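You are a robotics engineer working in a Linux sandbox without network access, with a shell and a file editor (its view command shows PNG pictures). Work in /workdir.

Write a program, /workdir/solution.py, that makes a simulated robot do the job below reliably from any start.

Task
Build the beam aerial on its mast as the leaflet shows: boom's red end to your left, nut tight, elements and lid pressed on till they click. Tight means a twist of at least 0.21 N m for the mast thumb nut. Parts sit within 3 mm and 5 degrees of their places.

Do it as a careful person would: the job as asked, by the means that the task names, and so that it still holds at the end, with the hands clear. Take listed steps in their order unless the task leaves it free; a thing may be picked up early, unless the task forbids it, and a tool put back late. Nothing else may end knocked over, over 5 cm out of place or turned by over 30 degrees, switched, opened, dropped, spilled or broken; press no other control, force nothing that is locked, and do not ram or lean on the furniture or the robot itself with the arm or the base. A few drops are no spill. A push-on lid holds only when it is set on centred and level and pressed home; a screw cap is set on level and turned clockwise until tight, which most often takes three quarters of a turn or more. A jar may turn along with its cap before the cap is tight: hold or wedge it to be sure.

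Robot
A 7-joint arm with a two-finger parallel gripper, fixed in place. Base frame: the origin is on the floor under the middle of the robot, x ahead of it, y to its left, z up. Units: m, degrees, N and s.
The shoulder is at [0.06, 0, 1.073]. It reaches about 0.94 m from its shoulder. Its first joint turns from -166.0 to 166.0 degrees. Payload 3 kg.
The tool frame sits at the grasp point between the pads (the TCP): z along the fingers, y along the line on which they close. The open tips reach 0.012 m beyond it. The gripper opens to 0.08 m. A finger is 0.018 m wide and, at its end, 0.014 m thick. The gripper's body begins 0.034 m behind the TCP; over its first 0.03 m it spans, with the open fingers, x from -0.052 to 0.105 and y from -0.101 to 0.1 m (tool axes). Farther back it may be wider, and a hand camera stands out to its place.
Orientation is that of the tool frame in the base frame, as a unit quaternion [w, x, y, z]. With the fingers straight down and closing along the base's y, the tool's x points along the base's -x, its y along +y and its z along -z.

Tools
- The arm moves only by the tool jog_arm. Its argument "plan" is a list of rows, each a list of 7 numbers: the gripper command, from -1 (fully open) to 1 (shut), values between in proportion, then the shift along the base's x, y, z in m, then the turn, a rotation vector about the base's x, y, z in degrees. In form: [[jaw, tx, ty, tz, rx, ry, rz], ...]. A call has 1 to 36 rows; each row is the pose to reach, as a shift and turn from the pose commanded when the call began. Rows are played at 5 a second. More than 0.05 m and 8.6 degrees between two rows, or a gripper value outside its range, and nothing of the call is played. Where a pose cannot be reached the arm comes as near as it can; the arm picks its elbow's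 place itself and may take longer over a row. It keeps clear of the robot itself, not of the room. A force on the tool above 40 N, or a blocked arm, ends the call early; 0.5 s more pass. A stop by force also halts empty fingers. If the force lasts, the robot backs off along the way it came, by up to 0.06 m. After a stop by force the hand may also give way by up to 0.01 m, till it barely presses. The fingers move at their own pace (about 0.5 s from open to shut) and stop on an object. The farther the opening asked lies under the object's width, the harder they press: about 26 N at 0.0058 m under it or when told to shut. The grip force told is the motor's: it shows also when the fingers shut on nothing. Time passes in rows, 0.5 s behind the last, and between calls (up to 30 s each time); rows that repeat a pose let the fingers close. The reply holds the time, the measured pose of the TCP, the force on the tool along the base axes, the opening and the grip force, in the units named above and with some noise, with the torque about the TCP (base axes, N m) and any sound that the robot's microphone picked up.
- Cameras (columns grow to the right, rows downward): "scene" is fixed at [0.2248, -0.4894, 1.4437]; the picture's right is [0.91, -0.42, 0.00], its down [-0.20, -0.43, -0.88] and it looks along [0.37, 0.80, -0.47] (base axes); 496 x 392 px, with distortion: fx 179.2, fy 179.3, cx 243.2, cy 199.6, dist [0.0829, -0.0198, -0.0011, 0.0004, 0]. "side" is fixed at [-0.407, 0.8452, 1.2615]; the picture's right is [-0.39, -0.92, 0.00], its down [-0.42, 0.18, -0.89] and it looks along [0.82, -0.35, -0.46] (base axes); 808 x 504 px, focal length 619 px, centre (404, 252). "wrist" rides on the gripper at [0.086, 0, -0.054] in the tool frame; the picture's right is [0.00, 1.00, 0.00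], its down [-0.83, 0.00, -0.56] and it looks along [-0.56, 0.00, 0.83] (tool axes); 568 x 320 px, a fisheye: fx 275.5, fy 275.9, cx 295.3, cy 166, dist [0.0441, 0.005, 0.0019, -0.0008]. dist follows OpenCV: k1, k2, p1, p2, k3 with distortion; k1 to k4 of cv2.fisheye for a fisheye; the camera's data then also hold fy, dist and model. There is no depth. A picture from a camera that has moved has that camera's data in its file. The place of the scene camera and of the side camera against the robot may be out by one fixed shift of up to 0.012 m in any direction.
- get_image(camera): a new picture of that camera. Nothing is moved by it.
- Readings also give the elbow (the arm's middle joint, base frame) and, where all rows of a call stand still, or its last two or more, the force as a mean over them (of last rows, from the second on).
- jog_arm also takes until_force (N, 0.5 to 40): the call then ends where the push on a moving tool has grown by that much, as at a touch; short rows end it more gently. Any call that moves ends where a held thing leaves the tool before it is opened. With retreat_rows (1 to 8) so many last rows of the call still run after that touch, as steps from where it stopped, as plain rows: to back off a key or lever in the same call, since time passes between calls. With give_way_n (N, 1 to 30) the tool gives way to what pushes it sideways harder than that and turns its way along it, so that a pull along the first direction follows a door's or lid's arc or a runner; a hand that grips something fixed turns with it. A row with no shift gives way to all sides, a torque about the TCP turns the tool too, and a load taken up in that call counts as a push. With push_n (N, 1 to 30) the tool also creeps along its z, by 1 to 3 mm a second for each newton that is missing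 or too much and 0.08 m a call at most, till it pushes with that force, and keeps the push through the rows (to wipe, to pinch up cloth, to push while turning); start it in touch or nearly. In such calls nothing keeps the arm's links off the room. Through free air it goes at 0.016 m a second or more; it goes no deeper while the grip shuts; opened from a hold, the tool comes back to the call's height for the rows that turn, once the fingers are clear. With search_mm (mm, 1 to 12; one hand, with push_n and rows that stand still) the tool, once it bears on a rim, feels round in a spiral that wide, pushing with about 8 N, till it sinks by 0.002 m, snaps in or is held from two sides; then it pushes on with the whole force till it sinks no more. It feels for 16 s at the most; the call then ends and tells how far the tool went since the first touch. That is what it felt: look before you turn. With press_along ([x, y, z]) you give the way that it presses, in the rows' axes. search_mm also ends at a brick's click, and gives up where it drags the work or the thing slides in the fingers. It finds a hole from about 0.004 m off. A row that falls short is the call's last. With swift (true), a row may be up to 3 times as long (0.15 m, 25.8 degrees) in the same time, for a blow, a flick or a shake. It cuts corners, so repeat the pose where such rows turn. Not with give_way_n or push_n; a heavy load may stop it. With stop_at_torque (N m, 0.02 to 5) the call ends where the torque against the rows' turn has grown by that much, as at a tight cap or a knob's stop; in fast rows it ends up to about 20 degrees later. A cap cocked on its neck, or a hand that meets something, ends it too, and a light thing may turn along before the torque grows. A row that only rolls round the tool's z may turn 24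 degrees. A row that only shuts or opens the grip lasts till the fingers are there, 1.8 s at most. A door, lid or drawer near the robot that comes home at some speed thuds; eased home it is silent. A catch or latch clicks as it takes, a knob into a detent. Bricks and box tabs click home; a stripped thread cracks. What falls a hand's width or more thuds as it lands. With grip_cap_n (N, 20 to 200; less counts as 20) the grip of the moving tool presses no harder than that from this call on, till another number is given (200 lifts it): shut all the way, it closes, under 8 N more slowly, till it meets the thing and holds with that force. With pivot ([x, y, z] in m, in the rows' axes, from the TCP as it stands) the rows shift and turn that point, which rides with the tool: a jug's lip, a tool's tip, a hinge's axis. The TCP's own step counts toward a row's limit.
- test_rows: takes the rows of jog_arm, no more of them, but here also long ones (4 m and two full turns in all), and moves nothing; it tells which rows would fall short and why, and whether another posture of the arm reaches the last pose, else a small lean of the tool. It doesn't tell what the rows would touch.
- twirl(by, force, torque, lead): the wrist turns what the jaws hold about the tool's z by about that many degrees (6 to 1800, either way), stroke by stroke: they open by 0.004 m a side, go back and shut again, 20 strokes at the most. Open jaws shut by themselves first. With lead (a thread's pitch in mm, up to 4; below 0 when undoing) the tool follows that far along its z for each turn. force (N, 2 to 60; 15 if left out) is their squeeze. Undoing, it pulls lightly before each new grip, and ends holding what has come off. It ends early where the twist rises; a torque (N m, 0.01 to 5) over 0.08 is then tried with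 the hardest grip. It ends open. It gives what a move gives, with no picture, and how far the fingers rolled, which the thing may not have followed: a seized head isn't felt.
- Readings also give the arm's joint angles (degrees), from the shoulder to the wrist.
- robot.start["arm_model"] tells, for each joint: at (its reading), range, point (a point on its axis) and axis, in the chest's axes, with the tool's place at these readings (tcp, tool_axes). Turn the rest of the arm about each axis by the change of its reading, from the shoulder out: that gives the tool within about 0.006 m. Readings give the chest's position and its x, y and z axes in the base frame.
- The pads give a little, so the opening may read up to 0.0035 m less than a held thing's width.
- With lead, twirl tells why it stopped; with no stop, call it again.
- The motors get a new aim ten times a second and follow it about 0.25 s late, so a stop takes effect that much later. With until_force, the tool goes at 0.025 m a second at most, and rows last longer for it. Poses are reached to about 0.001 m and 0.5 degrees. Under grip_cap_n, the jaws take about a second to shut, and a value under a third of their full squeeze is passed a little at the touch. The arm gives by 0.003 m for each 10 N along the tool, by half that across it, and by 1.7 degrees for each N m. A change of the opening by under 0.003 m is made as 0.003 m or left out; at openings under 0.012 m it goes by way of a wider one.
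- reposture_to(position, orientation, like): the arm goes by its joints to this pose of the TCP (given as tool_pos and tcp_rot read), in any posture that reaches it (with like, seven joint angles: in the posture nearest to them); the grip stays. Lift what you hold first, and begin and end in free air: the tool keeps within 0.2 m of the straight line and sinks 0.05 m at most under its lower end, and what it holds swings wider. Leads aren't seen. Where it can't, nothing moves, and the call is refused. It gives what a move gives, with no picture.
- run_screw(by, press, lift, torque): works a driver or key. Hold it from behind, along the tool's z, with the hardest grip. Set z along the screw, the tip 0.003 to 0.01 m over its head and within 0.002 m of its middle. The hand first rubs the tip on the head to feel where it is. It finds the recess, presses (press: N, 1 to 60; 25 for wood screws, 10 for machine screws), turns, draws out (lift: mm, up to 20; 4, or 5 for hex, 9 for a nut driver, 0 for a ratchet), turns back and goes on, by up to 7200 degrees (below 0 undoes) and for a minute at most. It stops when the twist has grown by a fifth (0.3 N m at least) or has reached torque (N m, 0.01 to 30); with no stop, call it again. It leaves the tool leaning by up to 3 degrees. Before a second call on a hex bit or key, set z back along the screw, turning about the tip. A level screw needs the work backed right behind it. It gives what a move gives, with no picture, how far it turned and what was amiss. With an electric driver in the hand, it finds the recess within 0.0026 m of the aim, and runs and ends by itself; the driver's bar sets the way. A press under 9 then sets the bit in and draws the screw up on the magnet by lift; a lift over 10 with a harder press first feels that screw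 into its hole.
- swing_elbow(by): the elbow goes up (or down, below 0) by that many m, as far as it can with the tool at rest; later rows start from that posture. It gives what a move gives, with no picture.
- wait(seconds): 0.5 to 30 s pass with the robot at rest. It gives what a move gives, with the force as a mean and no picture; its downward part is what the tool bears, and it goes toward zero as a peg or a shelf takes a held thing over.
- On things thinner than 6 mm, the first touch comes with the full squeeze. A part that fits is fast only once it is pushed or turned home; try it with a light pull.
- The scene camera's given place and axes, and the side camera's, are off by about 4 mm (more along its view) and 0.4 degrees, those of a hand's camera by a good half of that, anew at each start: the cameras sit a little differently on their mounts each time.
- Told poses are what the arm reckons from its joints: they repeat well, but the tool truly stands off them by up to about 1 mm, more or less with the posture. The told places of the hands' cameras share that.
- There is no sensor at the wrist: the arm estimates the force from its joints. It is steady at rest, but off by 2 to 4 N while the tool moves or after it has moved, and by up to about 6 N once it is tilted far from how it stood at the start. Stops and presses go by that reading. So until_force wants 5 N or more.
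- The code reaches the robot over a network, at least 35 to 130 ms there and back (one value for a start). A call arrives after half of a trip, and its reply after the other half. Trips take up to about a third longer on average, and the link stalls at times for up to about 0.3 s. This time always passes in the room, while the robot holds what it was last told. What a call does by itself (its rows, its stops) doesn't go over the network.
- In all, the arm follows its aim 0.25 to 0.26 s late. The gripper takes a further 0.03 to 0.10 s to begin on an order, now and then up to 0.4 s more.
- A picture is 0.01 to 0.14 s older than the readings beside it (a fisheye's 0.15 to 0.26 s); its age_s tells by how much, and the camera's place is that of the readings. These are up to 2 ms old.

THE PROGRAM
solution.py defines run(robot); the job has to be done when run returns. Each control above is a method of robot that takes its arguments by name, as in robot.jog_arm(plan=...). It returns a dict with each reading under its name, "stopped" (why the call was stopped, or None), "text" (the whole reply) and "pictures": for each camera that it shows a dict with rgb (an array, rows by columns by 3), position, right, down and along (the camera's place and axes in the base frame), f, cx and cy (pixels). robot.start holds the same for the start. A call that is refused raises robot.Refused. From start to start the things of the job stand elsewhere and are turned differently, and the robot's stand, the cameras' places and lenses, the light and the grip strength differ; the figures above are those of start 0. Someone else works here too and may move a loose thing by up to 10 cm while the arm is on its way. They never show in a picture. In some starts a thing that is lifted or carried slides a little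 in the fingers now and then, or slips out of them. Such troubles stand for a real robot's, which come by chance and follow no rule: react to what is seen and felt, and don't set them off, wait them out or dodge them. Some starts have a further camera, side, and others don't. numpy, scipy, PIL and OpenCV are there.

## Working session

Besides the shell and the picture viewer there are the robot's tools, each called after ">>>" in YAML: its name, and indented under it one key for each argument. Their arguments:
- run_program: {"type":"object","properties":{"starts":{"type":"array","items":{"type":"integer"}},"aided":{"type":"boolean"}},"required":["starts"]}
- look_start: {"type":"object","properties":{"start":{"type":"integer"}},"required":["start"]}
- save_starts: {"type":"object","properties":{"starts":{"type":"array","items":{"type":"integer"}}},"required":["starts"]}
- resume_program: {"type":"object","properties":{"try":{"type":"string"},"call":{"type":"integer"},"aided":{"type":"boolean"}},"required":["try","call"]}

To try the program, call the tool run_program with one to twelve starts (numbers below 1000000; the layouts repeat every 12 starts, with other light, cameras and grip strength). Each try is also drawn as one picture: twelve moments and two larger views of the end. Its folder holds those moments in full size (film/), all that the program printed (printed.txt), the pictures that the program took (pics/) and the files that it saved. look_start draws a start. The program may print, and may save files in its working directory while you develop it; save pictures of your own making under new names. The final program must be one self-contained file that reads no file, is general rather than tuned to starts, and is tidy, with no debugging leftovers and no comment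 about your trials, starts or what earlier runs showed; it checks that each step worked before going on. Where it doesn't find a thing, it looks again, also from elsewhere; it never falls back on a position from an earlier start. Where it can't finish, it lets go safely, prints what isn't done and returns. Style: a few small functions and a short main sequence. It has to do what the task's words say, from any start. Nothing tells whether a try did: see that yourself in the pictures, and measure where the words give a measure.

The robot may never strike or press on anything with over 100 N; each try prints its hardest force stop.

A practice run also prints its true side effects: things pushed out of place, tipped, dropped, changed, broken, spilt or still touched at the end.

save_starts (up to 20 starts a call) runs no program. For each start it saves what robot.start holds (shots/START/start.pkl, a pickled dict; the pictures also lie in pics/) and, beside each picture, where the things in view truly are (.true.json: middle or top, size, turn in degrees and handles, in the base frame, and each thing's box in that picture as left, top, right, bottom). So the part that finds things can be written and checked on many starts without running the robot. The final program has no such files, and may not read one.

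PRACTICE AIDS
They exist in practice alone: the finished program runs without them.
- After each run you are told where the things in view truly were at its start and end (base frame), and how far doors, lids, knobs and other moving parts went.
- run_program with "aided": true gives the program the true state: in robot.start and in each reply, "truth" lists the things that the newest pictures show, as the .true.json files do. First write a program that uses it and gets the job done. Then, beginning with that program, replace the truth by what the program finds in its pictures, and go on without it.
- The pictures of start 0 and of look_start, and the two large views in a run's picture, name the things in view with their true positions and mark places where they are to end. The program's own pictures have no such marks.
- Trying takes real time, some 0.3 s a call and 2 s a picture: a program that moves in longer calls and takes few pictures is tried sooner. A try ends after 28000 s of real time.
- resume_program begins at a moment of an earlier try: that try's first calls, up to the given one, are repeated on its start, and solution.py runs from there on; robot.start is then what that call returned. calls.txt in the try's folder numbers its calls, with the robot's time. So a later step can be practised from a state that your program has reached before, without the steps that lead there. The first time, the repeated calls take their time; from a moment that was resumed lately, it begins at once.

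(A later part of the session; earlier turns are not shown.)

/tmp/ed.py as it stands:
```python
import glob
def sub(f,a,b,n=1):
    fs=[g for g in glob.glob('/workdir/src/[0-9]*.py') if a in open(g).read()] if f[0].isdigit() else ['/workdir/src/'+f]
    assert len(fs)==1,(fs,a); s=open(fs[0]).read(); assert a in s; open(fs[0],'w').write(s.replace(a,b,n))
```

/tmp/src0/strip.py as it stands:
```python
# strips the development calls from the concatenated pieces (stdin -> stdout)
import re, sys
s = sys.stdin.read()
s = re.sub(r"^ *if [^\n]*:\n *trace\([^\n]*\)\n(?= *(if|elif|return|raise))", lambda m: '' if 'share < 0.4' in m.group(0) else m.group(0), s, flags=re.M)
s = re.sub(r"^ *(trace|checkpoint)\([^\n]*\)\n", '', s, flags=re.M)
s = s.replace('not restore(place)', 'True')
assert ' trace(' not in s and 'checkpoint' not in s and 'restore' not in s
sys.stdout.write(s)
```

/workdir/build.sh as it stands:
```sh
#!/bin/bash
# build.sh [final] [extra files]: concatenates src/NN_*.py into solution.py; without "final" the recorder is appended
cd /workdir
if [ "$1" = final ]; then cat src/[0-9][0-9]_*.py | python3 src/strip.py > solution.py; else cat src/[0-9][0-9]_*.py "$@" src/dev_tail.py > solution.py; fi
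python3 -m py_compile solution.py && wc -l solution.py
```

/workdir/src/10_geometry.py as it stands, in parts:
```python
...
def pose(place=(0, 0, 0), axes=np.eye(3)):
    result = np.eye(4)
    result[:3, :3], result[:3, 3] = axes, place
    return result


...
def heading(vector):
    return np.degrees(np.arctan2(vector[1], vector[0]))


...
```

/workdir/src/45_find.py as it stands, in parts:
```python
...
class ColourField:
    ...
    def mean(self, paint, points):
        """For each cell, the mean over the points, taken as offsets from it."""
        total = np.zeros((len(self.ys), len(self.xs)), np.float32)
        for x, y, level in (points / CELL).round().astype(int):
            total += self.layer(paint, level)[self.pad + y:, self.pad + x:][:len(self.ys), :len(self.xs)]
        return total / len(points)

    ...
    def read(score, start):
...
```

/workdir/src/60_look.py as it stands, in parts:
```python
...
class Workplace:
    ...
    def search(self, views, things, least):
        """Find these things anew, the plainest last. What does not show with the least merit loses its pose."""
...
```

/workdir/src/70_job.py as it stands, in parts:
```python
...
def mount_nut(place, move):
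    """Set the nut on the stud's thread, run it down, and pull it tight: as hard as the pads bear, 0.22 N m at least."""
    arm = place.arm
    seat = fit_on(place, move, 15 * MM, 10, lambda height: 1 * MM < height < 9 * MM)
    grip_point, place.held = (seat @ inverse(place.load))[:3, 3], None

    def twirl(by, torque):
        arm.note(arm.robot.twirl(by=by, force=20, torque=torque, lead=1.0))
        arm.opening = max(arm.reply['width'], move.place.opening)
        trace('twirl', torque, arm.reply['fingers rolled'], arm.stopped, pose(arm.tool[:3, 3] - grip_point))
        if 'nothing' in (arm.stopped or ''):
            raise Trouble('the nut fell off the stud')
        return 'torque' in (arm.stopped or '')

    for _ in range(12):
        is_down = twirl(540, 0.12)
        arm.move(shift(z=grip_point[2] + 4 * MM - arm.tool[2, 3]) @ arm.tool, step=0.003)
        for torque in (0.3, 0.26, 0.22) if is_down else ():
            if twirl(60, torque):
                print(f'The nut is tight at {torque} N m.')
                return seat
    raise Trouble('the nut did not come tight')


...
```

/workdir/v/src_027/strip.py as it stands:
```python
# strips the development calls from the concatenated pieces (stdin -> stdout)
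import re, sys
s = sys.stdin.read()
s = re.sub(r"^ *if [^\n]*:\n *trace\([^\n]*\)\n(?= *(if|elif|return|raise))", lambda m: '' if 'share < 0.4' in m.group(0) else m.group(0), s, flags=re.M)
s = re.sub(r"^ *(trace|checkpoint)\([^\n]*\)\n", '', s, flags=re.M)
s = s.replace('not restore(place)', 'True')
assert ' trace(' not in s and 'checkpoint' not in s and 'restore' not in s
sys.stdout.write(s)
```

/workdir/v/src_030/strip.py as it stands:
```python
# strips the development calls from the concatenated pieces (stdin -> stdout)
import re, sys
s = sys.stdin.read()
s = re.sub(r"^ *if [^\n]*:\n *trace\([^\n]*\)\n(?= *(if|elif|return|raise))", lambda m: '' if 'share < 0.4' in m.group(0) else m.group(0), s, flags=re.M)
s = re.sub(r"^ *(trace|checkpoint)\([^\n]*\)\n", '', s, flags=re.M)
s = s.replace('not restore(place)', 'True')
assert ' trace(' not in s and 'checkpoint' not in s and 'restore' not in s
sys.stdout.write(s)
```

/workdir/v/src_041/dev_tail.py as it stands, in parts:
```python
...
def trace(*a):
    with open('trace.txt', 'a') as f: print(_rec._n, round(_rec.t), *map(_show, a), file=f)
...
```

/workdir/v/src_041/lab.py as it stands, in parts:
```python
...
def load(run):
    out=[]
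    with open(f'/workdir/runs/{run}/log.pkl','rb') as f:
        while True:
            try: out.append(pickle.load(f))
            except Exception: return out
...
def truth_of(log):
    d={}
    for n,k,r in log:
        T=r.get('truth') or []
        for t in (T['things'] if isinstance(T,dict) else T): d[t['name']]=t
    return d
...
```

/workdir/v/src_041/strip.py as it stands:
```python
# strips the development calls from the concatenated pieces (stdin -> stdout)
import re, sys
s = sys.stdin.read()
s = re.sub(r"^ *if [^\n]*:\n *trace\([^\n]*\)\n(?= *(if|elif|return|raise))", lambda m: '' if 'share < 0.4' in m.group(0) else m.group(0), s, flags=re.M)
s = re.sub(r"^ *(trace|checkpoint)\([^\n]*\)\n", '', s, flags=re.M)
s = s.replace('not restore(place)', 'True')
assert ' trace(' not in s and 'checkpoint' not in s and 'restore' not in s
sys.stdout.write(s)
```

```bash
cd /workdir && cat > /tmp/st.py <<'E'
import re,sys,glob,numpy as np
np.set_printoptions(precision=2,suppress=True)
def stats(runs):
    ag=[];sh=[];tr=[];touch=[];gs=[]
    for r in runs:
        L=open(f'runs/{r}/trace.txt').read().splitlines()
        for i,l in enumerate(L):
            w=l.split()
            if len(w)<3: continue
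            if w[2]=='grip' and i+1<len(L) and ' refit ' in L[i+1]:
                v=np.array(re.search(r'\[(.*?)\]',L[i+1]).group(1).split(),float); ag.append(np.linalg.norm(v[:2]))
                v=np.array(re.search(r'\[(.*?)\]',l).group(1).split(),float); gs.append(abs(v[1]))
            if w[2]=='search':
                m=re.search(r'\[(.*?)\]',l)
                if m: v=np.array(m.group(1).split(),float); tr.append(np.linalg.norm(v[:2]))
            if w[2]=='refit':
                s=w[4]; s=float(s[:-2])/1e3 if s.endswith('mm') else float(s)
                sh.append(s)
    q=lambda a:np.percentile(a,[50,90,99])
    print('after-grip shift',q(ag),'tool pushed y',q(gs),'search travel',q(tr),'shares',np.percentile(sh,[1,5,50]),len(sh))
stats(['042_start'+s for s in '33 50 59 58 14 31'.split()])
stats(['022_start33','026_start50','029_start59','029_start58','022_start31'])
E
python3 /tmp/st.py; grep -h twirl runs/042_start31/trace.txt | cut -c1-200 | tail -8; grep -h -B3 TROUBLE runs/042_*/trace.txt | cut -c1-160
```

```text
after-grip shift [0.41 0.89 1.38] tool pushed y [0.2  0.68 1.08] search travel [0.45 1.09 2.78] shares [0.41 0.52 0.7 ] 618
after-grip shift [0.98 1.53 1.94] tool pushed y [0.3  0.6  0.99] search travel [0.54 2.   3.57] shares [0.33 0.51 0.69] 553
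100 225 twirl 0.12 540.00 None [ 0.5 -0.1  3.8][0. 0. 0.]
102 262 twirl 0.12 540.00 None [ 0.3 -0.3  2.8][0. 0. 0.]
104 301 twirl 0.12 540.00 None [ 0.4 -0.4  2.5][0. 0. 0.]
106 347 twirl 0.12 493.00 the twist at the wrist rose to the torque asked for [ 0.5 -0.7  3.6][0. 0. 0.]
108 355 twirl 0.30 60.00 None [ 0.1 -1.5  3.6][0. 0. 0.]
109 369 twirl 0.26 60.00 None [ 0.1 -0.   3.8][0. 0. 0.]
110 389 twirl 0.22 32.00 the twist at the wrist rose to the torque asked for [-0.1 -0.   3.5][0. 0. 0.]
30 75 grip green 0.0mm 23.80 [ 0.4 -0.3 -0.3][-0.3  0.1 -0.1]
32 76 refit green 0.65 162.40 [-0.   0.1  0.1][ 1.1  0.  -0. ]
33 77 route 32 0.07 0.80 17.0mm
34 81 TROUBLE the part slipped out of the fingers
--
66 149 grip boom -0.4mm 23.90 [-0.5 -0.  -0.2][ 0.2 -0.3 -0. ]
68 150 refit boom 0.76 110.00 [-0.1  0.1 -0. ][ 0. -0. -0.]
69 152 route 12 0.10 1.45 17.0mm
70 153 TROUBLE the part slipped out of the fingers
--
375 897 grip yellow -0.1mm 24.00 [-0.1  0.   0.4][-0.1  0.2 -0.3]
377 898 refit yellow 0.55 144.40 [ 0.2 -0.3 -0. ][ 0.   0.  -0.4]
378 899 route 9 0.13 1.88 17.0mm
379 902 TROUBLE the part slipped out of the fingers
--
469 1060 grip green -0.5mm 23.90 [ 0.3  0.7 -0.1][-0.  -0.3 -0.4]
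471 1061 refit green 0.67 133.40 [-0.3 -0.5 -0. ][-0.   0.  -0.7]
472 1062 route 14 0.12 2.00 17.0mm
473 1064 TROUBLE the part slipped out of the fingers
--
227 577 route 32 0.06 0.10 17.0mm
231 588 refit orange 0.65 181.40 [ 0.  -0.2 -1.8][-0.8  0.  -0. ]
231 588 neighbour green 0.12 205.80
231 588 TROUBLE the green part has been moved
--
43 93 route 26 0.06 1.48 17.0mm
47 102 refit boom 0.85 232.40 [-0.6  0.2 -0. ][ 0.  -0.   0.1]
47 102 neighbour black 0.07 284.80
47 102 TROUBLE the black part has been moved
```

```bash
cd /workdir && for r in runs/02[2-9]_* runs/03[7-9]* runs/04*; do [ -f $r/trace.txt ] || continue; g=$(grep -m1 ' grip nut' $r/trace.txt | awk '{print $6}'); t=$(grep ' twirl ' $r/trace.txt | awk '{printf "%s:%d%s ", $4, $5, ($6=="None"?"":"!")}' | sed 's/0.12:540 //g'); [ -n "$t" ] && echo "$(basename $r) $g $t"; done | sort -k2 -n | cut -c1-120; grep -h "tight at" runs/027*/printed.txt runs/030*/printed.txt | sort | uniq -c
```

```text
023_start47 22.70 0.12:1! 0.30:2! 
023_start43 23.00 0.12:2! 0.30:2! 
028_start68 23.00 0.12:521! 0.30:2! 
042_start14 23.30 0.12:17! 0.30:17! 
028_start67 23.90 0.12:2! 0.30:2! 
023_start39 25.80 0.12:521! 0.30:11! 
026_start58 25.80 0.12:190! 0.12:12! 0.30:2! 
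029_start58 26.00 0.12:2! 0.30:11! 
042_start31 26.10 0.12:493! 0.30:60 0.26:60 0.22:32! 
042_start58 26.40 0.12:495! 0.30:47! 
022_start31 26.50 0.12:980 0.12:900 0.12:260! 0.30:60 0.26:2! 
029_start57 26.80 0.12:2! 0.30:60 0.26:60 0.22:17! 
042_start50 27.70 0.12:17! 0.30:60 0.26:60 0.22:60 0.12:1! 0.30:60 0.26:60 0.22:60 0.12:1! 0.30:60 0.26:60 0.22:60 0.12:
023_start42 27.80 0.12:12! 0.30:1! 
028_start71 27.80 0.12:2! 0.30:11! 
024_start51 27.90 0.12:521! 0.30:2! 
026_start50 28.10 0.12:2! 0.30:60 0.26:60 0.22:1! 
024_start50 28.20 0.12:521! 0.30:60 0.26:60 0.22:60 0.12:0! 0.30:60 0.26:60 0.22:60 0.12:0! 0.30:60 0.26:60 0.22:1! 
023_start46 28.70 0.12:495! 0.30:42! 
028_start63 29.00 0.12:520! 0.30:17! 
023_start37 29.10 0.12:521! 0.30:17! 
023_start38 29.50 0.12:2! 0.30:60 0.26:2! 
022_start30 29.70 0.12:980 0.12:900 0.12:286! 0.30:47! 
023_start44 29.70 0.12:2! 0.30:60 0.26:17! 
041_start30 29.70 0.12:2! 0.30:2! 0.12:2! 0.30:2! 
022_start34 29.80 0.12:1080 0.12:734! 0.30:60 0.26:60 0.22:60 
026_start53 30.00 0.12:2! 0.30:60 0.26:60 0.22:2! 
037_start26 30.40 0.12:11! 0.30:60 0.26:60 0.22:1! 
022_start25 30.90 0.12:1060 0.12:900 0.12:209! 0.30:60 0.26:2! 
022_start26 31.10 0.12:1080 0.12:910 0.12:184! 0.30:2! 
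023_start45 32.70 0.12:513! 0.30:11! 
026_start59 33.50 0.12:2! 0.30:2! 
029_start59 34.00 0.12:2! 0.30:11! 
042_start59 34.00 0.12:3! 0.30:11! 
023_start36 35.30 0.12:2! 0.30:2! 
022_start29 35.50 0.12:1080 0.12:910 0.12:136! 0.30:60 0.26:60 0.22:22! 
041_start29 35.70 0.12:2! 0.30:17! 0.12:2! 0.30:11! 
041_start33 36.20 0.12:12! 0.30:60 0.26:60 0.22:32! 0.12:2! 0.30:2! 0.12:513! 0.30:60 0.26:60 0.22:1! 
042_start33 36.40 0.12:18! 0.30:2! 
022_start33 36.60 0.12:1050 0.12:900 0.12:208! 0.30:60 0.26:1! 
041_start27 38.80 0.12:521! 0.30:2! 
024_start52 38.90 0.12:494! 0.30:60 0.26:21! 
022_start27 39.10 0.12:1070 0.12:900 0.12:184! 0.30:1! 
022_start28 39.20 0.12:1080 0.12:910 0.12:185! 0.30:2! 
041_start28 39.30 0.12:2! 0.30:60 0.26:60 0.22:2! 
022_start35 39.50 0.12:1070 0.12:900 0.12:184! 0.30:11! 
023_start41 40.00 0.12:2! 0.30:2! 
026_start48 40.10 0.12:512! 0.30:2! 
029_start54 40.40 0.12:2! 0.30:2! 
039_start24 40.50 0.12:18! 0.30:2! 0.12:513! 0.30:17! 0.12:2! 0.30:60 0.26:2! 0.12:2! 0.30:2! 0.12:2! 0.30:2! 
026_start49 40.70 0.12:521! 0.30:2! 
022_start24 40.80 0.12:1050 0.12:900 0.12:209! 0.30:41! 
024_start55 40.80 0.12:11! 0.30:2! 
026_start55 40.80 0.12:2! 0.30:1! 
029_start55 40.90 0.12:2! 0.30:1! 
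037_start24 41.30 0.12:12! 0.30:2! 
029_start56 41.70 0.12:2! 0.30:11! 
026_start56 42.40 0.12:521! 0.30:60 0.26:60 0.22:11! 
023_start40 44.10 0.12:520! 0.30:60 0.26:60 0.22:2! 
      1 The nut is tight at 0.22 N m.
      2 The nut is tight at 0.26 N m.
      7 The nut is tight at 0.3 N m.
26-
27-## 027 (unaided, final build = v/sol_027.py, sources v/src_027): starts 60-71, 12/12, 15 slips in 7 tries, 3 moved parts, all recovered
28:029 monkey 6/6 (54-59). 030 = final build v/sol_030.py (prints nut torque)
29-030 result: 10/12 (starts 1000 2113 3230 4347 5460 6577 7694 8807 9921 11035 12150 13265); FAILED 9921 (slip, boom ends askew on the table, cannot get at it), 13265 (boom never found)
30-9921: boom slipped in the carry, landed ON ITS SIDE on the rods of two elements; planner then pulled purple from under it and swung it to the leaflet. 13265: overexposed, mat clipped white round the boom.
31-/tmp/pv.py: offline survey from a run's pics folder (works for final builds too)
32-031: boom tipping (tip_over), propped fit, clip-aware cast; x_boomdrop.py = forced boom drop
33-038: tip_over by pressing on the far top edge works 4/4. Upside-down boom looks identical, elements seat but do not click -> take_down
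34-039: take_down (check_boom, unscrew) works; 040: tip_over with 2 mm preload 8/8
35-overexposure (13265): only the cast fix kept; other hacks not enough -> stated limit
```

```bash
cd /workdir && grep -E ' twirl |grip nut|search nut|touch nut' runs/042_start50/trace.txt | cut -c1-150; cat > /tmp/nw.py <<'E'
import sys
exec(open('/workdir/src/lab.py').read())
for run in sys.argv[1:]:
    L=load(run); print(run)
    for i,(n,k,r) in enumerate(L):
        if n=='twirl':
            T=truth_of(L[:i+1]); nut=T['mast thumb nut']
            tool=pose(r['tool_pos'],Rotation.from_quat(np.roll(r['tcp_rot'],-1)).as_matrix())
            print(i,k['by'],k['torque'],'rolled',r['fingers rolled'],'!' if r['stopped'] else ' ','w',r['width'],'tq',r['wrist_torque'],'F',r['wrist_force'],'tool',np.round(tool[:3,3],4),round(heading(tool[:3,1])),'nut',nut['centre'],nut['yaw'])
    print(r['text'][:10]); print([r['text'] for n,k,r in L if n=='twirl'][-1])
E
export OMP_NUM_THREADS=1; python3 /tmp/nw.py 042_start50 042_start31 042_start14
```

```text
99 218 grip nut 0.0mm 27.70 [-1.   0.3 -0.1][ 0.2 -0.1 -0.4]
110 233 touch nut 5.9mm
111 238 search nut 5.8mm 0.5mm [ 0.   0.  -0.1] None  it sank and bears again, or is h
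112 267 twirl 0.12 540.00 None [-0.5  0.3  4. ][0. 0. 0.]
114 306 twirl 0.12 540.00 None [-1.1 -0.2  3.1][0. 0. 0.]
116 345 twirl 0.12 540.00 None [-0.2  0.2  3.6][0. 0. 0.]
118 384 twirl 0.12 540.00 None [-0.3  0.1  1.8][0. 0. 0.]
120 405 twirl 0.12 17.00 the twist at the wrist rose to the torque asked for [-0.5  0.4  4.5][0. 0. 0.]
122 421 twirl 0.30 60.00 None [-0.1  0.3  4. ][0. 0. 0.]
123 436 twirl 0.26 60.00 None [-0.4  0.3  4. ][0. 0. 0.]
124 450 twirl 0.22 60.00 None [-0.5 -0.1  4.1][0. 0. 0.]
125 461 twirl 0.12 1.00 the twist at the wrist rose to the torque asked for [0.  0.2 4.3][0. 0. 0.]
127 476 twirl 0.30 60.00 None [-0.1  0.2  4.1][0. 0. 0.]
128 490 twirl 0.26 60.00 None [-0.1  0.2  4.3][0. 0. 0.]
129 504 twirl 0.22 60.00 None [-0.5  0.3  4.1][0. 0. 0.]
130 515 twirl 0.12 1.00 the twist at the wrist rose to the torque asked for [-0.4  0.1  4.2][0. 0. 0.]
132 531 twirl 0.30 60.00 None [-0.1  0.2  4.1][0. 0. 0.]
133 552 twirl 0.26 60.00 None [ 0.7 -0.2  3.6][0. 0. 0.]
134 566 twirl 0.22 60.00 None [ 0.3 -0.1  3.5][0. 0. 0.]
135 578 twirl 0.12 0.0mm the twist at the wrist rose to the torque asked for [ 0.6 -0.2  3.4][0. 0. 0.]
137 592 twirl 0.30 60.00 None [0.  0.2 3.8][0. 0. 0.]
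138 604 twirl 0.26 1.00 the twist at the wrist rose to the torque asked for [0.5 0.  3.7][0. 0. 0.]
042_start50
112 540 0.12 rolled 540.0   w 0.0428 tq [0.0, -0.1, -0.05] F [-1.3, -0.8, 0.4] tool [0.392 0.647 0.834] 46 nut [0.392, 0.647, 0.826] 166.0
114 540 0.12 rolled 540.0   w 0.0422 tq [-0.02, -0.31, -0.04] F [-2.2, 0.4, 0.4] tool [0.392 0.646 0.833] 46 nut [0.392, 0.647, 0.825] -7.0
116 540 0.12 rolled 540.0   w 0.0411 tq [0.07, -0.12, -0.04] F [-0.4, 0.3, 0.8] tool [0.393 0.647 0.834] 46 nut [0.392, 0.647, 0.823] 172.0
118 540 0.12 rolled 540.0   w 0.0411 tq [0.01, -0.18, 0.02] F [-1.1, 0.1, 3.6] tool [0.392 0.647 0.832] 45 nut [0.392, 0.647, 0.822] -8.0
120 540 0.12 rolled 17.0 ! w 0.0411 tq [0.05, -0.12, -0.14] F [-0.5, 1.0, -0.4] tool [0.392 0.647 0.835] -156 nut [0.392, 0.647, 0.822] -31.0
122 60 0.3 rolled 60.0   w 0.0415 tq [0.15, -0.21, -0.01] F [-1.7, 0.0, 0.2] tool [0.393 0.647 0.834] 132 nut [0.392, 0.647, 0.822] -46.0
123 60 0.26 rolled 60.0   w 0.0428 tq [-0.21, -0.17, -0.03] F [-1.6, 1.5, 2.8] tool [0.392 0.647 0.834] 73 nut [0.392, 0.647, 0.822] -47.0
124 60 0.22 rolled 60.0   w 0.0415 tq [-0.05, -0.05, 0.04] F [-0.7, 0.5, 1.3] tool [0.392 0.647 0.834] 74 nut [0.392, 0.647, 0.822] -47.0
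125 540 0.12 rolled 1.0 ! w 0.0418 tq [0.12, -0.12, 0.05] F [-1.4, -0.4, 0.3] tool [0.393 0.647 0.834] 73 nut [0.392, 0.647, 0.822] -48.0
127 60 0.3 rolled 60.0   w 0.0418 tq [0.09, -0.24, -0.02] F [-1.7, -0.3, 1.1] tool [0.393 0.647 0.834] 74 nut [0.392, 0.647, 0.822] -48.0
128 60 0.26 rolled 60.0   w 0.0415 tq [0.16, -0.22, -0.04] F [-0.4, 0.0, 0.7] tool [0.393 0.647 0.834] 75 nut [0.392, 0.647, 0.822] -49.0
129 60 0.22 rolled 60.0   w 0.0411 tq [-0.07, -0.05, -0.02] F [-0.4, 1.2, 1.6] tool [0.392 0.647 0.834] 76 nut [0.392, 0.647, 0.822] -49.0
130 540 0.12 rolled 1.0 ! w 0.0411 tq [0.23, -0.04, -0.02] F [-0.1, -1.3, -1.5] tool [0.392 0.647 0.834] 76 nut [0.392, 0.647, 0.822] -49.0
132 60 0.3 rolled 60.0   w 0.0411 tq [-0.02, -0.17, 0.02] F [-0.8, 0.7, 1.4] tool [0.393 0.647 0.834] 77 nut [0.392, 0.647, 0.822] -49.0
133 60 0.26 rolled 60.0   w 0.0411 tq [0.23, -0.21, -0.05] F [-1.9, -1.0, 1.6] tool [0.393 0.646 0.834] 74 nut [0.392, 0.647, 0.822] -50.0
134 60 0.22 rolled 60.0   w 0.0411 tq [0.15, -0.1, -0.1] F [-1.1, 0.4, 1.0] tool [0.393 0.647 0.834] 76 nut [0.392, 0.647, 0.822] -50.0
135 540 0.12 rolled 0.0 ! w 0.0411 tq [0.32, -0.17, -0.14] F [-1.1, -1.9, 0.7] tool [0.393 0.646 0.833] 76 nut [0.392, 0.647, 0.822] -50.0
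137 60 0.3 rolled 60.0   w 0.0411 tq [0.33, -0.06, -0.12] F [-1.2, -2.7, 0.7] tool [0.393 0.647 0.834] 77 nut [0.392, 0.647, 0.822] -51.0
138 60 0.26 rolled 1.0 ! w 0.0411 tq [-0.01, 0.03, -0.05] F [-0.8, -0.1, 0.7] tool [0.393 0.647 0.834] 74 nut [0.392, 0.647, 0.822] -51.0
t: 1128.9

t: 603.9
tool_pos: [0.3932, 0.6467, 0.8337]
tcp_rot: [0.002, 0.137, 0.991, 0.0]
wrist_force: [-0.8, -0.1, 0.7]
mean force: [-0.91, -0.13, 0.68]
wrist_torque: [-0.01, 0.03, -0.05]
width: 0.0411
finger_force: 0.0
joint angles: [61.2, 48.3, 2.1, 81.3, -2.5, 50.3, 79.9]
elbow: [0.197, 0.256, 1.2219]
chest position: [0.0, -0.0001, 1.0729]
chest axes: [[1.0, 0.0, 0.0], [0.0, 1.0, 0.0], [0.0, 0.0, 1.0]]
fingers rolled: 1.0
strokes: 2
stopped: the twist at the wrist rose to the torque asked for
042_start31
100 540 0.12 rolled 540.0   w 0.0421 tq [0.04, 0.04, 0.11] F [0.5, 0.0, 0.3] tool [0.42  0.635 0.834] 119 nut [0.42, 0.635, 0.826] -31.0
102 540 0.12 rolled 540.0   w 0.0421 tq [-0.18, 0.05, 0.2] F [-0.2, -0.7, -0.7] tool [0.42  0.635 0.833] 119 nut [0.42, 0.635, 0.825] 146.0
104 540 0.12 rolled 540.0   w 0.0426 tq [-0.07, -0.11, 0.16] F [-0.7, 0.1, 0.5] tool [0.42  0.635 0.832] 118 nut [0.42, 0.635, 0.823] -40.0
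106 540 0.12 rolled 493.0 ! w 0.0412 tq [-0.11, 0.08, -0.09] F [-0.4, -1.1, 0.0] tool [0.42  0.634 0.833] -175 nut [0.42, 0.635, 0.822] 140.0
108 60 0.3 rolled 60.0   w 0.0423 tq [-0.34, 0.14, 0.1] F [0.6, 1.3, 1.0] tool [0.419 0.634 0.833] 125 nut [0.42, 0.635, 0.822] 128.0
109 60 0.26 rolled 60.0   w 0.043 tq [-0.23, 0.01, 0.07] F [-0.7, 0.2, 0.9] tool [0.419 0.635 0.834] 65 nut [0.42, 0.635, 0.822] 127.0
110 60 0.22 rolled 32.0 ! w 0.0423 tq [-0.22, -0.05, -0.01] F [-1.4, -0.9, 1.4] tool [0.419 0.635 0.833] 71 nut [0.42, 0.635, 0.822] 126.0
t: 923.2
t
t: 389.4
tool_pos: [0.4193, 0.6351, 0.8332]
tcp_rot: [0.017, 0.164, 0.986, -0.005]
wrist_force: [-1.4, -0.9, 1.4]
mean force: [-1.32, -0.86, 1.33]
wrist_torque: [-0.22, -0.05, -0.01]
width: 0.0423
finger_force: 0.0
joint angles: [61.2, 48.7, -0.4, 80.6, -2.2, 50.5, 81.2]
elbow: [0.201, 0.2549, 1.2189]
chest position: [-0.0, -0.0001, 1.0728]
chest axes: [[1.0, 0.0, 0.0], [0.0, 1.0, 0.0], [0.0, 0.0, 1.0]]
fingers rolled: 32.0
strokes: 3
stopped: the twist at the wrist rose to the torque asked for
042_start14
183 540 0.12 rolled 540.0   w 0.0425 tq [-0.13, 0.15, -0.14] F [0.6, 0.5, -0.1] tool [0.393 0.646 0.837] 46 nut [0.392, 0.647, 0.826] 154.0
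185 540 0.12 rolled 540.0   w 0.0421 tq [-0.03, 0.1, -0.13] F [2.0, -0.3, -0.8] tool [0.393 0.646 0.838] 45 nut [0.392, 0.647, 0.825] -24.0
187 540 0.12 rolled 540.0   w 0.0421 tq [0.04, 0.03, -0.02] F [0.9, 0.8, 0.9] tool [0.393 0.647 0.837] 45 nut [0.392, 0.647, 0.823] 158.0
189 540 0.12 rolled 540.0   w 0.0417 tq [0.11, 0.0, -0.01] F [1.6, -1.1, 0.5] tool [0.393 0.647 0.836] 45 nut [0.392, 0.647, 0.822] -20.0
191 540 0.12 rolled 17.0 ! w 0.0421 tq [0.12, 0.08, 0.07] F [1.7, -0.1, -0.6] tool [0.393 0.647 0.838] -158 nut [0.392, 0.647, 0.822] -33.0
193 60 0.3 rolled 17.0 ! w 0.041 tq [0.09, -0.03, 0.02] F [1.4, -0.3, -0.2] tool [0.393 0.646 0.838] -177 nut [0.392, 0.647, 0.822] -50.0
t: 1384.5

t: 596.6
tool_pos: [0.3929, 0.6465, 0.8382]
tcp_rot: [0.007, 0.725, -0.688, -0.001]
wrist_force: [1.4, -0.3, -0.2]
mean force: [1.4, -0.25, -0.19]
wrist_torque: [0.09, -0.03, 0.02]
width: 0.041
finger_force: 0.1
joint angles: [46.8, 50.6, 21.1, 80.0, -19.7, 53.9, -20.3]
elbow: [0.239, 0.234, 1.2141]
chest position: [-0.0, -0.0001, 1.073]
chest axes: [[1.0, 0.0, 0.0], [0.0, 1.0, 0.0], [0.0, 0.0, 1.0]]
fingers rolled: 17.0
strokes: 2
stopped: the twist at the wrist rose to the torque asked for
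```

```bash
cd /workdir && cat > /tmp/ny.py <<'E'
import sys,os
exec(open('/workdir/src/lab.py').read())
runs=sorted(glob.glob('/workdir/runs/02[2-9]*/log.pkl')+glob.glob('/workdir/runs/04[12]*/log.pkl'))[int(sys.argv[1])::2]
for f in runs:
    run=f.split('/')[-2]; out=[]; T={}; g=0
    with open(f,'rb') as fh:
        while True:
            try: n,k,r=pickle.load(fh)
            except Exception: break
            t=r.get('truth') or []
            for x in (t['things'] if isinstance(t,dict) else t): T[x['name']]=x
            if n=='twirl' and k['by']>0 and 'mast thumb nut' in T:
                out.append(f"{k['torque']}{'!' if r['stopped'] else ''}:{T['mast thumb nut']['yaw']:.0f}")
            g=max(g,r.get('finger_force') or 0)
    i=next((i for i,o in enumerate(out) if '!' in o),None)
    if i is not None: print(int(run.split('start')[1])%12,run,g,' '.join(out[max(0,i-1):i+7]),'end',T['mast thumb nut']['yaw'])
E
export OMP_NUM_THREADS=1; (python3 /tmp/ny.py 0 > /tmp/o1 & python3 /tmp/ny.py 1 > /tmp/o2; wait); sort -n /tmp/o1 /tmp/o2 | cut -c1-150
```

```text
0 022_start24 41.8 0.12:-154 0.12!:-29 0.3!:-47 end -47.0
0 023_start36 35.9 0.12:-4 0.12!:-17 0.3!:-34 end -34.0
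0 026_start48 40.6 0.12:33 0.12!:-146 0.3!:-164 end -164.0
1 022_start25 31.7 0.12:14 0.12!:163 0.3:150 0.26!:148 end 148.0
1 023_start37 29.8 0.12:-147 0.12!:32 0.3!:16 end 16.0
1 026_start49 41.8 0.12:-40 0.12!:142 0.3!:124 end 124.0
2 022_start26 31.7 0.12:160 0.12!:-34 0.3!:-49 end -49.0
2 023_start38 29.7 0.12:-11 0.12!:-22 0.3:-38 0.26!:-39 end -39.0
2 024_start50 28.8 0.12:32 0.12!:-142 0.3:-159 0.26:-160 0.22:-160 0.12!:-160 0.3:-161 0.26:-161 end -162.0
2 026_start50 28.7 0.12:-148 0.12!:-156 0.3:-169 0.26:-170 0.22!:-171 end -171.0
2 042_start14 24.9 0.12:-20 0.12!:-33 0.3!:-50 end -50.0
2 042_start50 28.7 0.12:-8 0.12!:-31 0.3:-46 0.26:-47 0.22:-47 0.12!:-48 0.3:-48 0.26:-49 end -51.0
3 022_start27 39.8 0.12:151 0.12!:-46 0.3!:-61 end -61.0
3 023_start39 26.7 0.12:140 0.12!:-36 0.3!:-56 end -56.0
3 024_start51 28.7 0.12:-110 0.12!:65 0.3!:52 end 53.0
3 028_start63 29.8 0.12:140 0.12!:-39 0.3!:-57 end -57.0
3 041_start27 39.7 0.12:142 0.12!:-33 0.3!:-52 end -52.0
4 022_start28 39.8 0.12:-166 0.12!:-6 0.3!:-21 end -21.0
4 023_start40 44.8 0.12:138 0.12!:-40 0.3:-55 0.26:-59 0.22!:-59 end -59.0
4 024_start52 39.7 0.12:106 0.12!:-77 0.3:-87 0.26!:-91 end -91.0
4 041_start28 39.7 0.12:27 0.12!:16 0.3:-2 0.26:-3 0.22!:-3 end -3.0
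5 022_start29 36.9 0.12:-19 0.12!:161 0.3:145 0.26:144 0.22!:143 end 143.0
5 023_start41 40.7 0.12:-115 0.12!:-126 0.3!:-143 end -143.0
5 026_start53 30.6 0.12:139 0.12!:134 0.3:116 0.26:115 0.22!:115 end 115.0
5 041_start29 36.6 0.12:-113 0.12!:-119 0.3!:-136 0.12:-4 0.12:176 0.12:-4 0.12:175 0.12!:159 end 139.0
6 022_start30 30.6 0.12:-97 0.12!:-23 0.3!:-45 end -45.0
6 023_start42 28.7 0.12:-16 0.12!:-38 0.3!:-51 end -51.0
6 029_start54 40.8 0.12:92 0.12!:87 0.3!:70 end 70.0
6 041_start30 31.0 0.12:-15 0.12!:-35 0.3!:-54 0.12:-52 0.12:127 0.12:-53 0.12:127 0.12!:118 end 102.0
7 022_start31 26.8 0.12:92 0.12!:160 0.3:153 0.26!:148 end 148.0
7 023_start43 23.7 0.12:173 0.12!:164 0.3!:146 end 146.0
7 024_start55 42.0 0.12:101 0.12!:76 0.3!:62 end 62.0
7 026_start55 41.8 0.12:66 0.12!:52 0.3!:35 end 37.0
7 028_start67 24.8 0.12:170 0.12!:158 0.3!:141 end 141.0
7 029_start55 41.9 0.12:174 0.12!:169 0.3!:150 end 150.0
7 042_start31 26.9 0.12:-40 0.12!:140 0.3:128 0.26:127 0.22!:126 end 126.0
8 023_start44 30.7 0.12:-121 0.12!:-128 0.3:-146 0.26!:-146 end -146.0
8 026_start56 42.9 0.12:-156 0.12!:23 0.3:2 0.26:1 0.22!:0 end 1.0
8 028_start68 23.9 0.12:-48 0.12!:135 0.3!:117 end 117.0
8 029_start56 42.8 0.12:-50 0.12!:-59 0.3!:-79 end -78.0
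9 022_start33 36.9 0.12:26 0.12!:176 0.3:162 0.26!:161 end 161.0
9 023_start45 33.7 0.12:-3 0.12!:179 0.3!:160 end 160.0
9 029_start57 27.8 0.12:-4 0.12!:-6 0.3:-26 0.26:-27 0.22!:-27 end -27.0
9 041_start33 36.8 0.12:-149 0.12!:-173 0.3:169 0.26:168 0.22!:167 0.12:32 0.12:-148 0.12:31 end 88.0
9 042_start33 36.7 0.12:-149 0.12!:-171 0.3!:171 end 171.0
10 022_start34 30.6 0.12:99 0.12!:64 0.3:-2 0.26:-62 0.22:-123 end -123.0
10 023_start46 29.7 0.12:-81 0.12!:97 0.3!:83 end 83.0
10 026_start58 26.8 0.12!:-138 0.12:-39 0.12:141 0.12:-40 0.12:140 0.12!:125 0.3!:112 end 112.0
10 029_start58 26.8 0.12:104 0.12!:91 0.3!:70 end 70.0
10 042_start58 27.0 0.12:-81 0.12!:102 0.3!:88 end 88.0
11 022_start35 40.9 0.12:-31 0.12!:132 0.3!:118 end 118.0
11 023_start47 23.9 0.12:141 0.12!:133 0.3!:116 end 116.0
11 026_start59 34.7 0.12:-153 0.12!:-171 0.3!:172 end 172.0
11 028_start71 28.8 0.12:140 0.12!:138 0.3!:117 end 117.0
11 029_start59 34.7 0.12:173 0.12!:165 0.3!:146 end 146.0
11 042_start59 34.8 0.12:26 0.12!:19 0.3!:0 end 0.0
```

```bash
cd /workdir && python3 - <<'E'
exec(open('/tmp/ed.py').read())
sub('70_job.py','    for _ in range(12):\n        is_down','    for _ in range(16):\n        is_down')
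E
cp -r src v/src_042; ls runs/030_start13265/pics | head -30; cat runs/030_start13265/printed.txt | head; cat /tmp/pv.py; python3 - <<'E'
import cv2,glob,numpy as np
fs=sorted(glob.glob('/workdir/runs/030_start13265/pics/*wrist.png'))[:9]
ims=[cv2.imread(f) for f in fs]
cv2.imwrite('/tmp/a.png',np.vstack([np.hstack(ims[i:i+3]) for i in (0,3,6)]))
E
```

```text
000_scene.json
000_scene.png
000_side.json
000_side.png
000_wrist.json
000_wrist.png
004_wrist.json
004_wrist.png
007_wrist.json
007_wrist.png
011_wrist.json
011_wrist.png
015_wrist.json
015_wrist.png
018_wrist.json
018_wrist.png
022_wrist.json
022_wrist.png
026_wrist.json
026_wrist.png
030_wrist.json
030_wrist.png
034_wrist.json
034_wrist.png
038_wrist.json
038_wrist.png
041_wrist.json
041_wrist.png
045_wrist.json
045_wrist.png
the boom part was not found; looking again
the boom part was not found; looking again
the boom part was not found; looking again
the boom part was not found; looking again
the boom part was not found; looking again
the boom part was not found; looking again
the boom part was not found; looking again
the boom part was not found; looking again
Not mounted: boom, nut, white, black, red, orange, yellow, green, blue, purple, lid
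exec(open('/workdir/src/lab.py').read())
import json
def pic_of(f):
    d=json.load(open(f[:-4]+'.json')); d['rgb']=cv2.imread(f)[...,::-1].copy(); return d
class Fake:
    def __init__(s,run):
        R=f'/workdir/runs/{run}/pics/'
        s.start={'tool_pos':[.4,.1,1.1],'tcp_rot':[0,0,1,0],'width':.08,'pictures':{c:pic_of(R+f'000_{c}.png') for c in ('scene','side','wrist') if glob.glob(R+f'000_{c}.png')}}
        s.files=sorted(glob.glob(R+'*wrist.png'))[1:]
def offline(run,first=0):
    r=Fake(run); W=Workplace(r); W.n=first; W.all=[]
    def picture():
        p=pic_of(r.files[W.n]); W.n+=1; tool=View(p).told@inverse(CAMERA)
        v=View(p,W.mount,W.cast,[(fingers(.08),tool)]); W.all.append(v); return v
    W.picture=picture; W.travel=lambda g: None
    return W
LOG=[]
def trace(*a):
    if a[0]=='find': LOG.append(a[1:])
if __name__=='__main__':
    for run in sys.argv[1:]:
        W=offline(run); LOG.clear(); t0=time.time()
        try: W.survey()
        except Exception as e: print('!!',repr(e))
        print(run,W.n,'pics',round(time.time()-t0),'s cast',W.cast.round(2),' '.join(f'{n}:{m:.2f}' for n,m,f in LOG[7:]))
```

View /tmp/a.png

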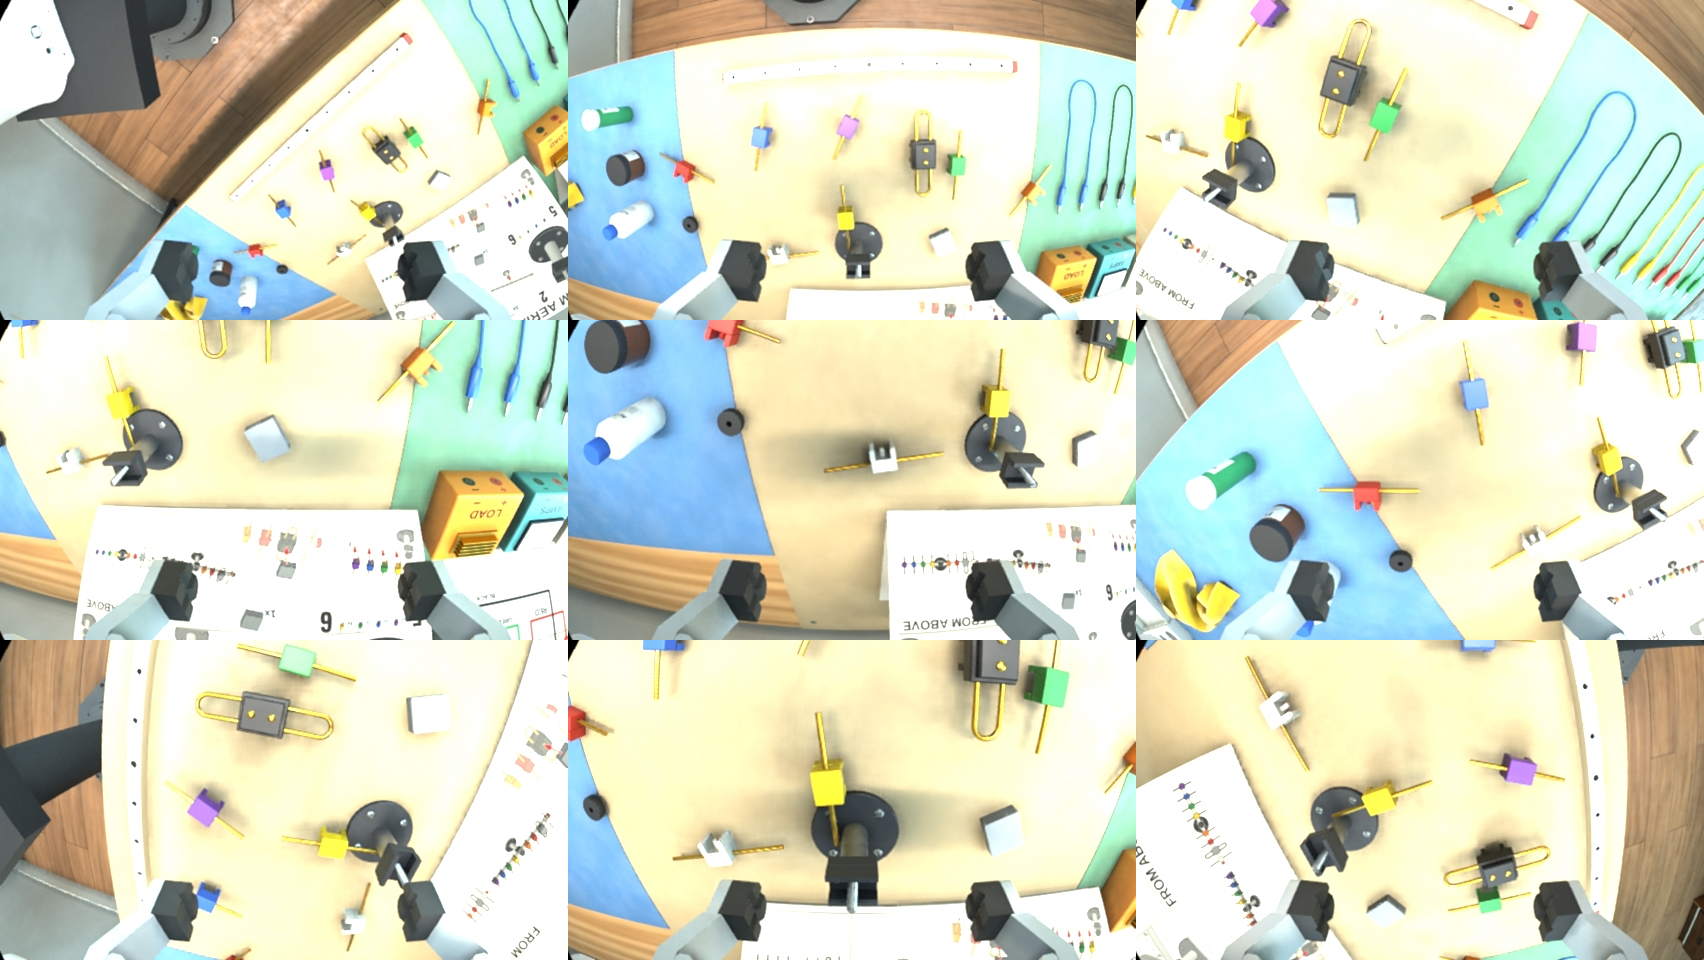

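```bash
cd /workdir && cat > /tmp/ex.py <<'E'
import cv2,glob,numpy as np,re
rows=[]
for f in glob.glob('/workdir/shots/*/pics/*wrist.png')+glob.glob('/workdir/shots/*/*wrist.png')+glob.glob('/workdir/runs/0[2-4]*/pics/000_wrist.png'):
    im=cv2.imread(f).astype(int)
    n=int(re.search(r'(?:shots/|start)(\d+)',f).group(1))
    rows.append((n,round(float((im[...,1]>=252).mean()),3),round(float((im.min(2)>=245).mean()),3),int(np.median(im))))
rows=sorted({r[0]:r for r in rows}.values(),key=lambda r:-r[1]); print(len(rows)); print(rows[:16]); print(sorted(rows,key=lambda r:r[3])[:8])
E
python3 /tmp/ex.py
```

```text
204
[(13265, 0.411, 0.18, 200), (212, 0.02, 0.014, 140), (264, 0.014, 0.01, 142), (213, 0.012, 0.01, 142), (296, 0.012, 0.008, 126), (282, 0.01, 0.009, 116), (285, 0.01, 0.005, 132), (23, 0.009, 0.007, 143), (302, 0.009, 0.01, 115), (216, 0.009, 0.0, 109), (11, 0.008, 0.006, 146), (215, 0.008, 0.007, 134), (303, 0.008, 0.008, 142), (311, 0.008, 0.009, 109), (279, 0.008, 0.008, 124), (295, 0.008, 0.007, 112)]
[(219, 0.0, 0.0, 52), (43, 0.0, 0.0, 70), (259, 0.0, 0.0, 71), (254, 0.0, 0.0, 72), (8, 0.0, 0.0, 74), (312, 0.0, 0.0, 74), (235, 0.0, 0.0, 78), (257, 0.0, 0.0, 79)]
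```

```bash
cd /workdir && ./build.sh
```

```text
1576 solution.py
```

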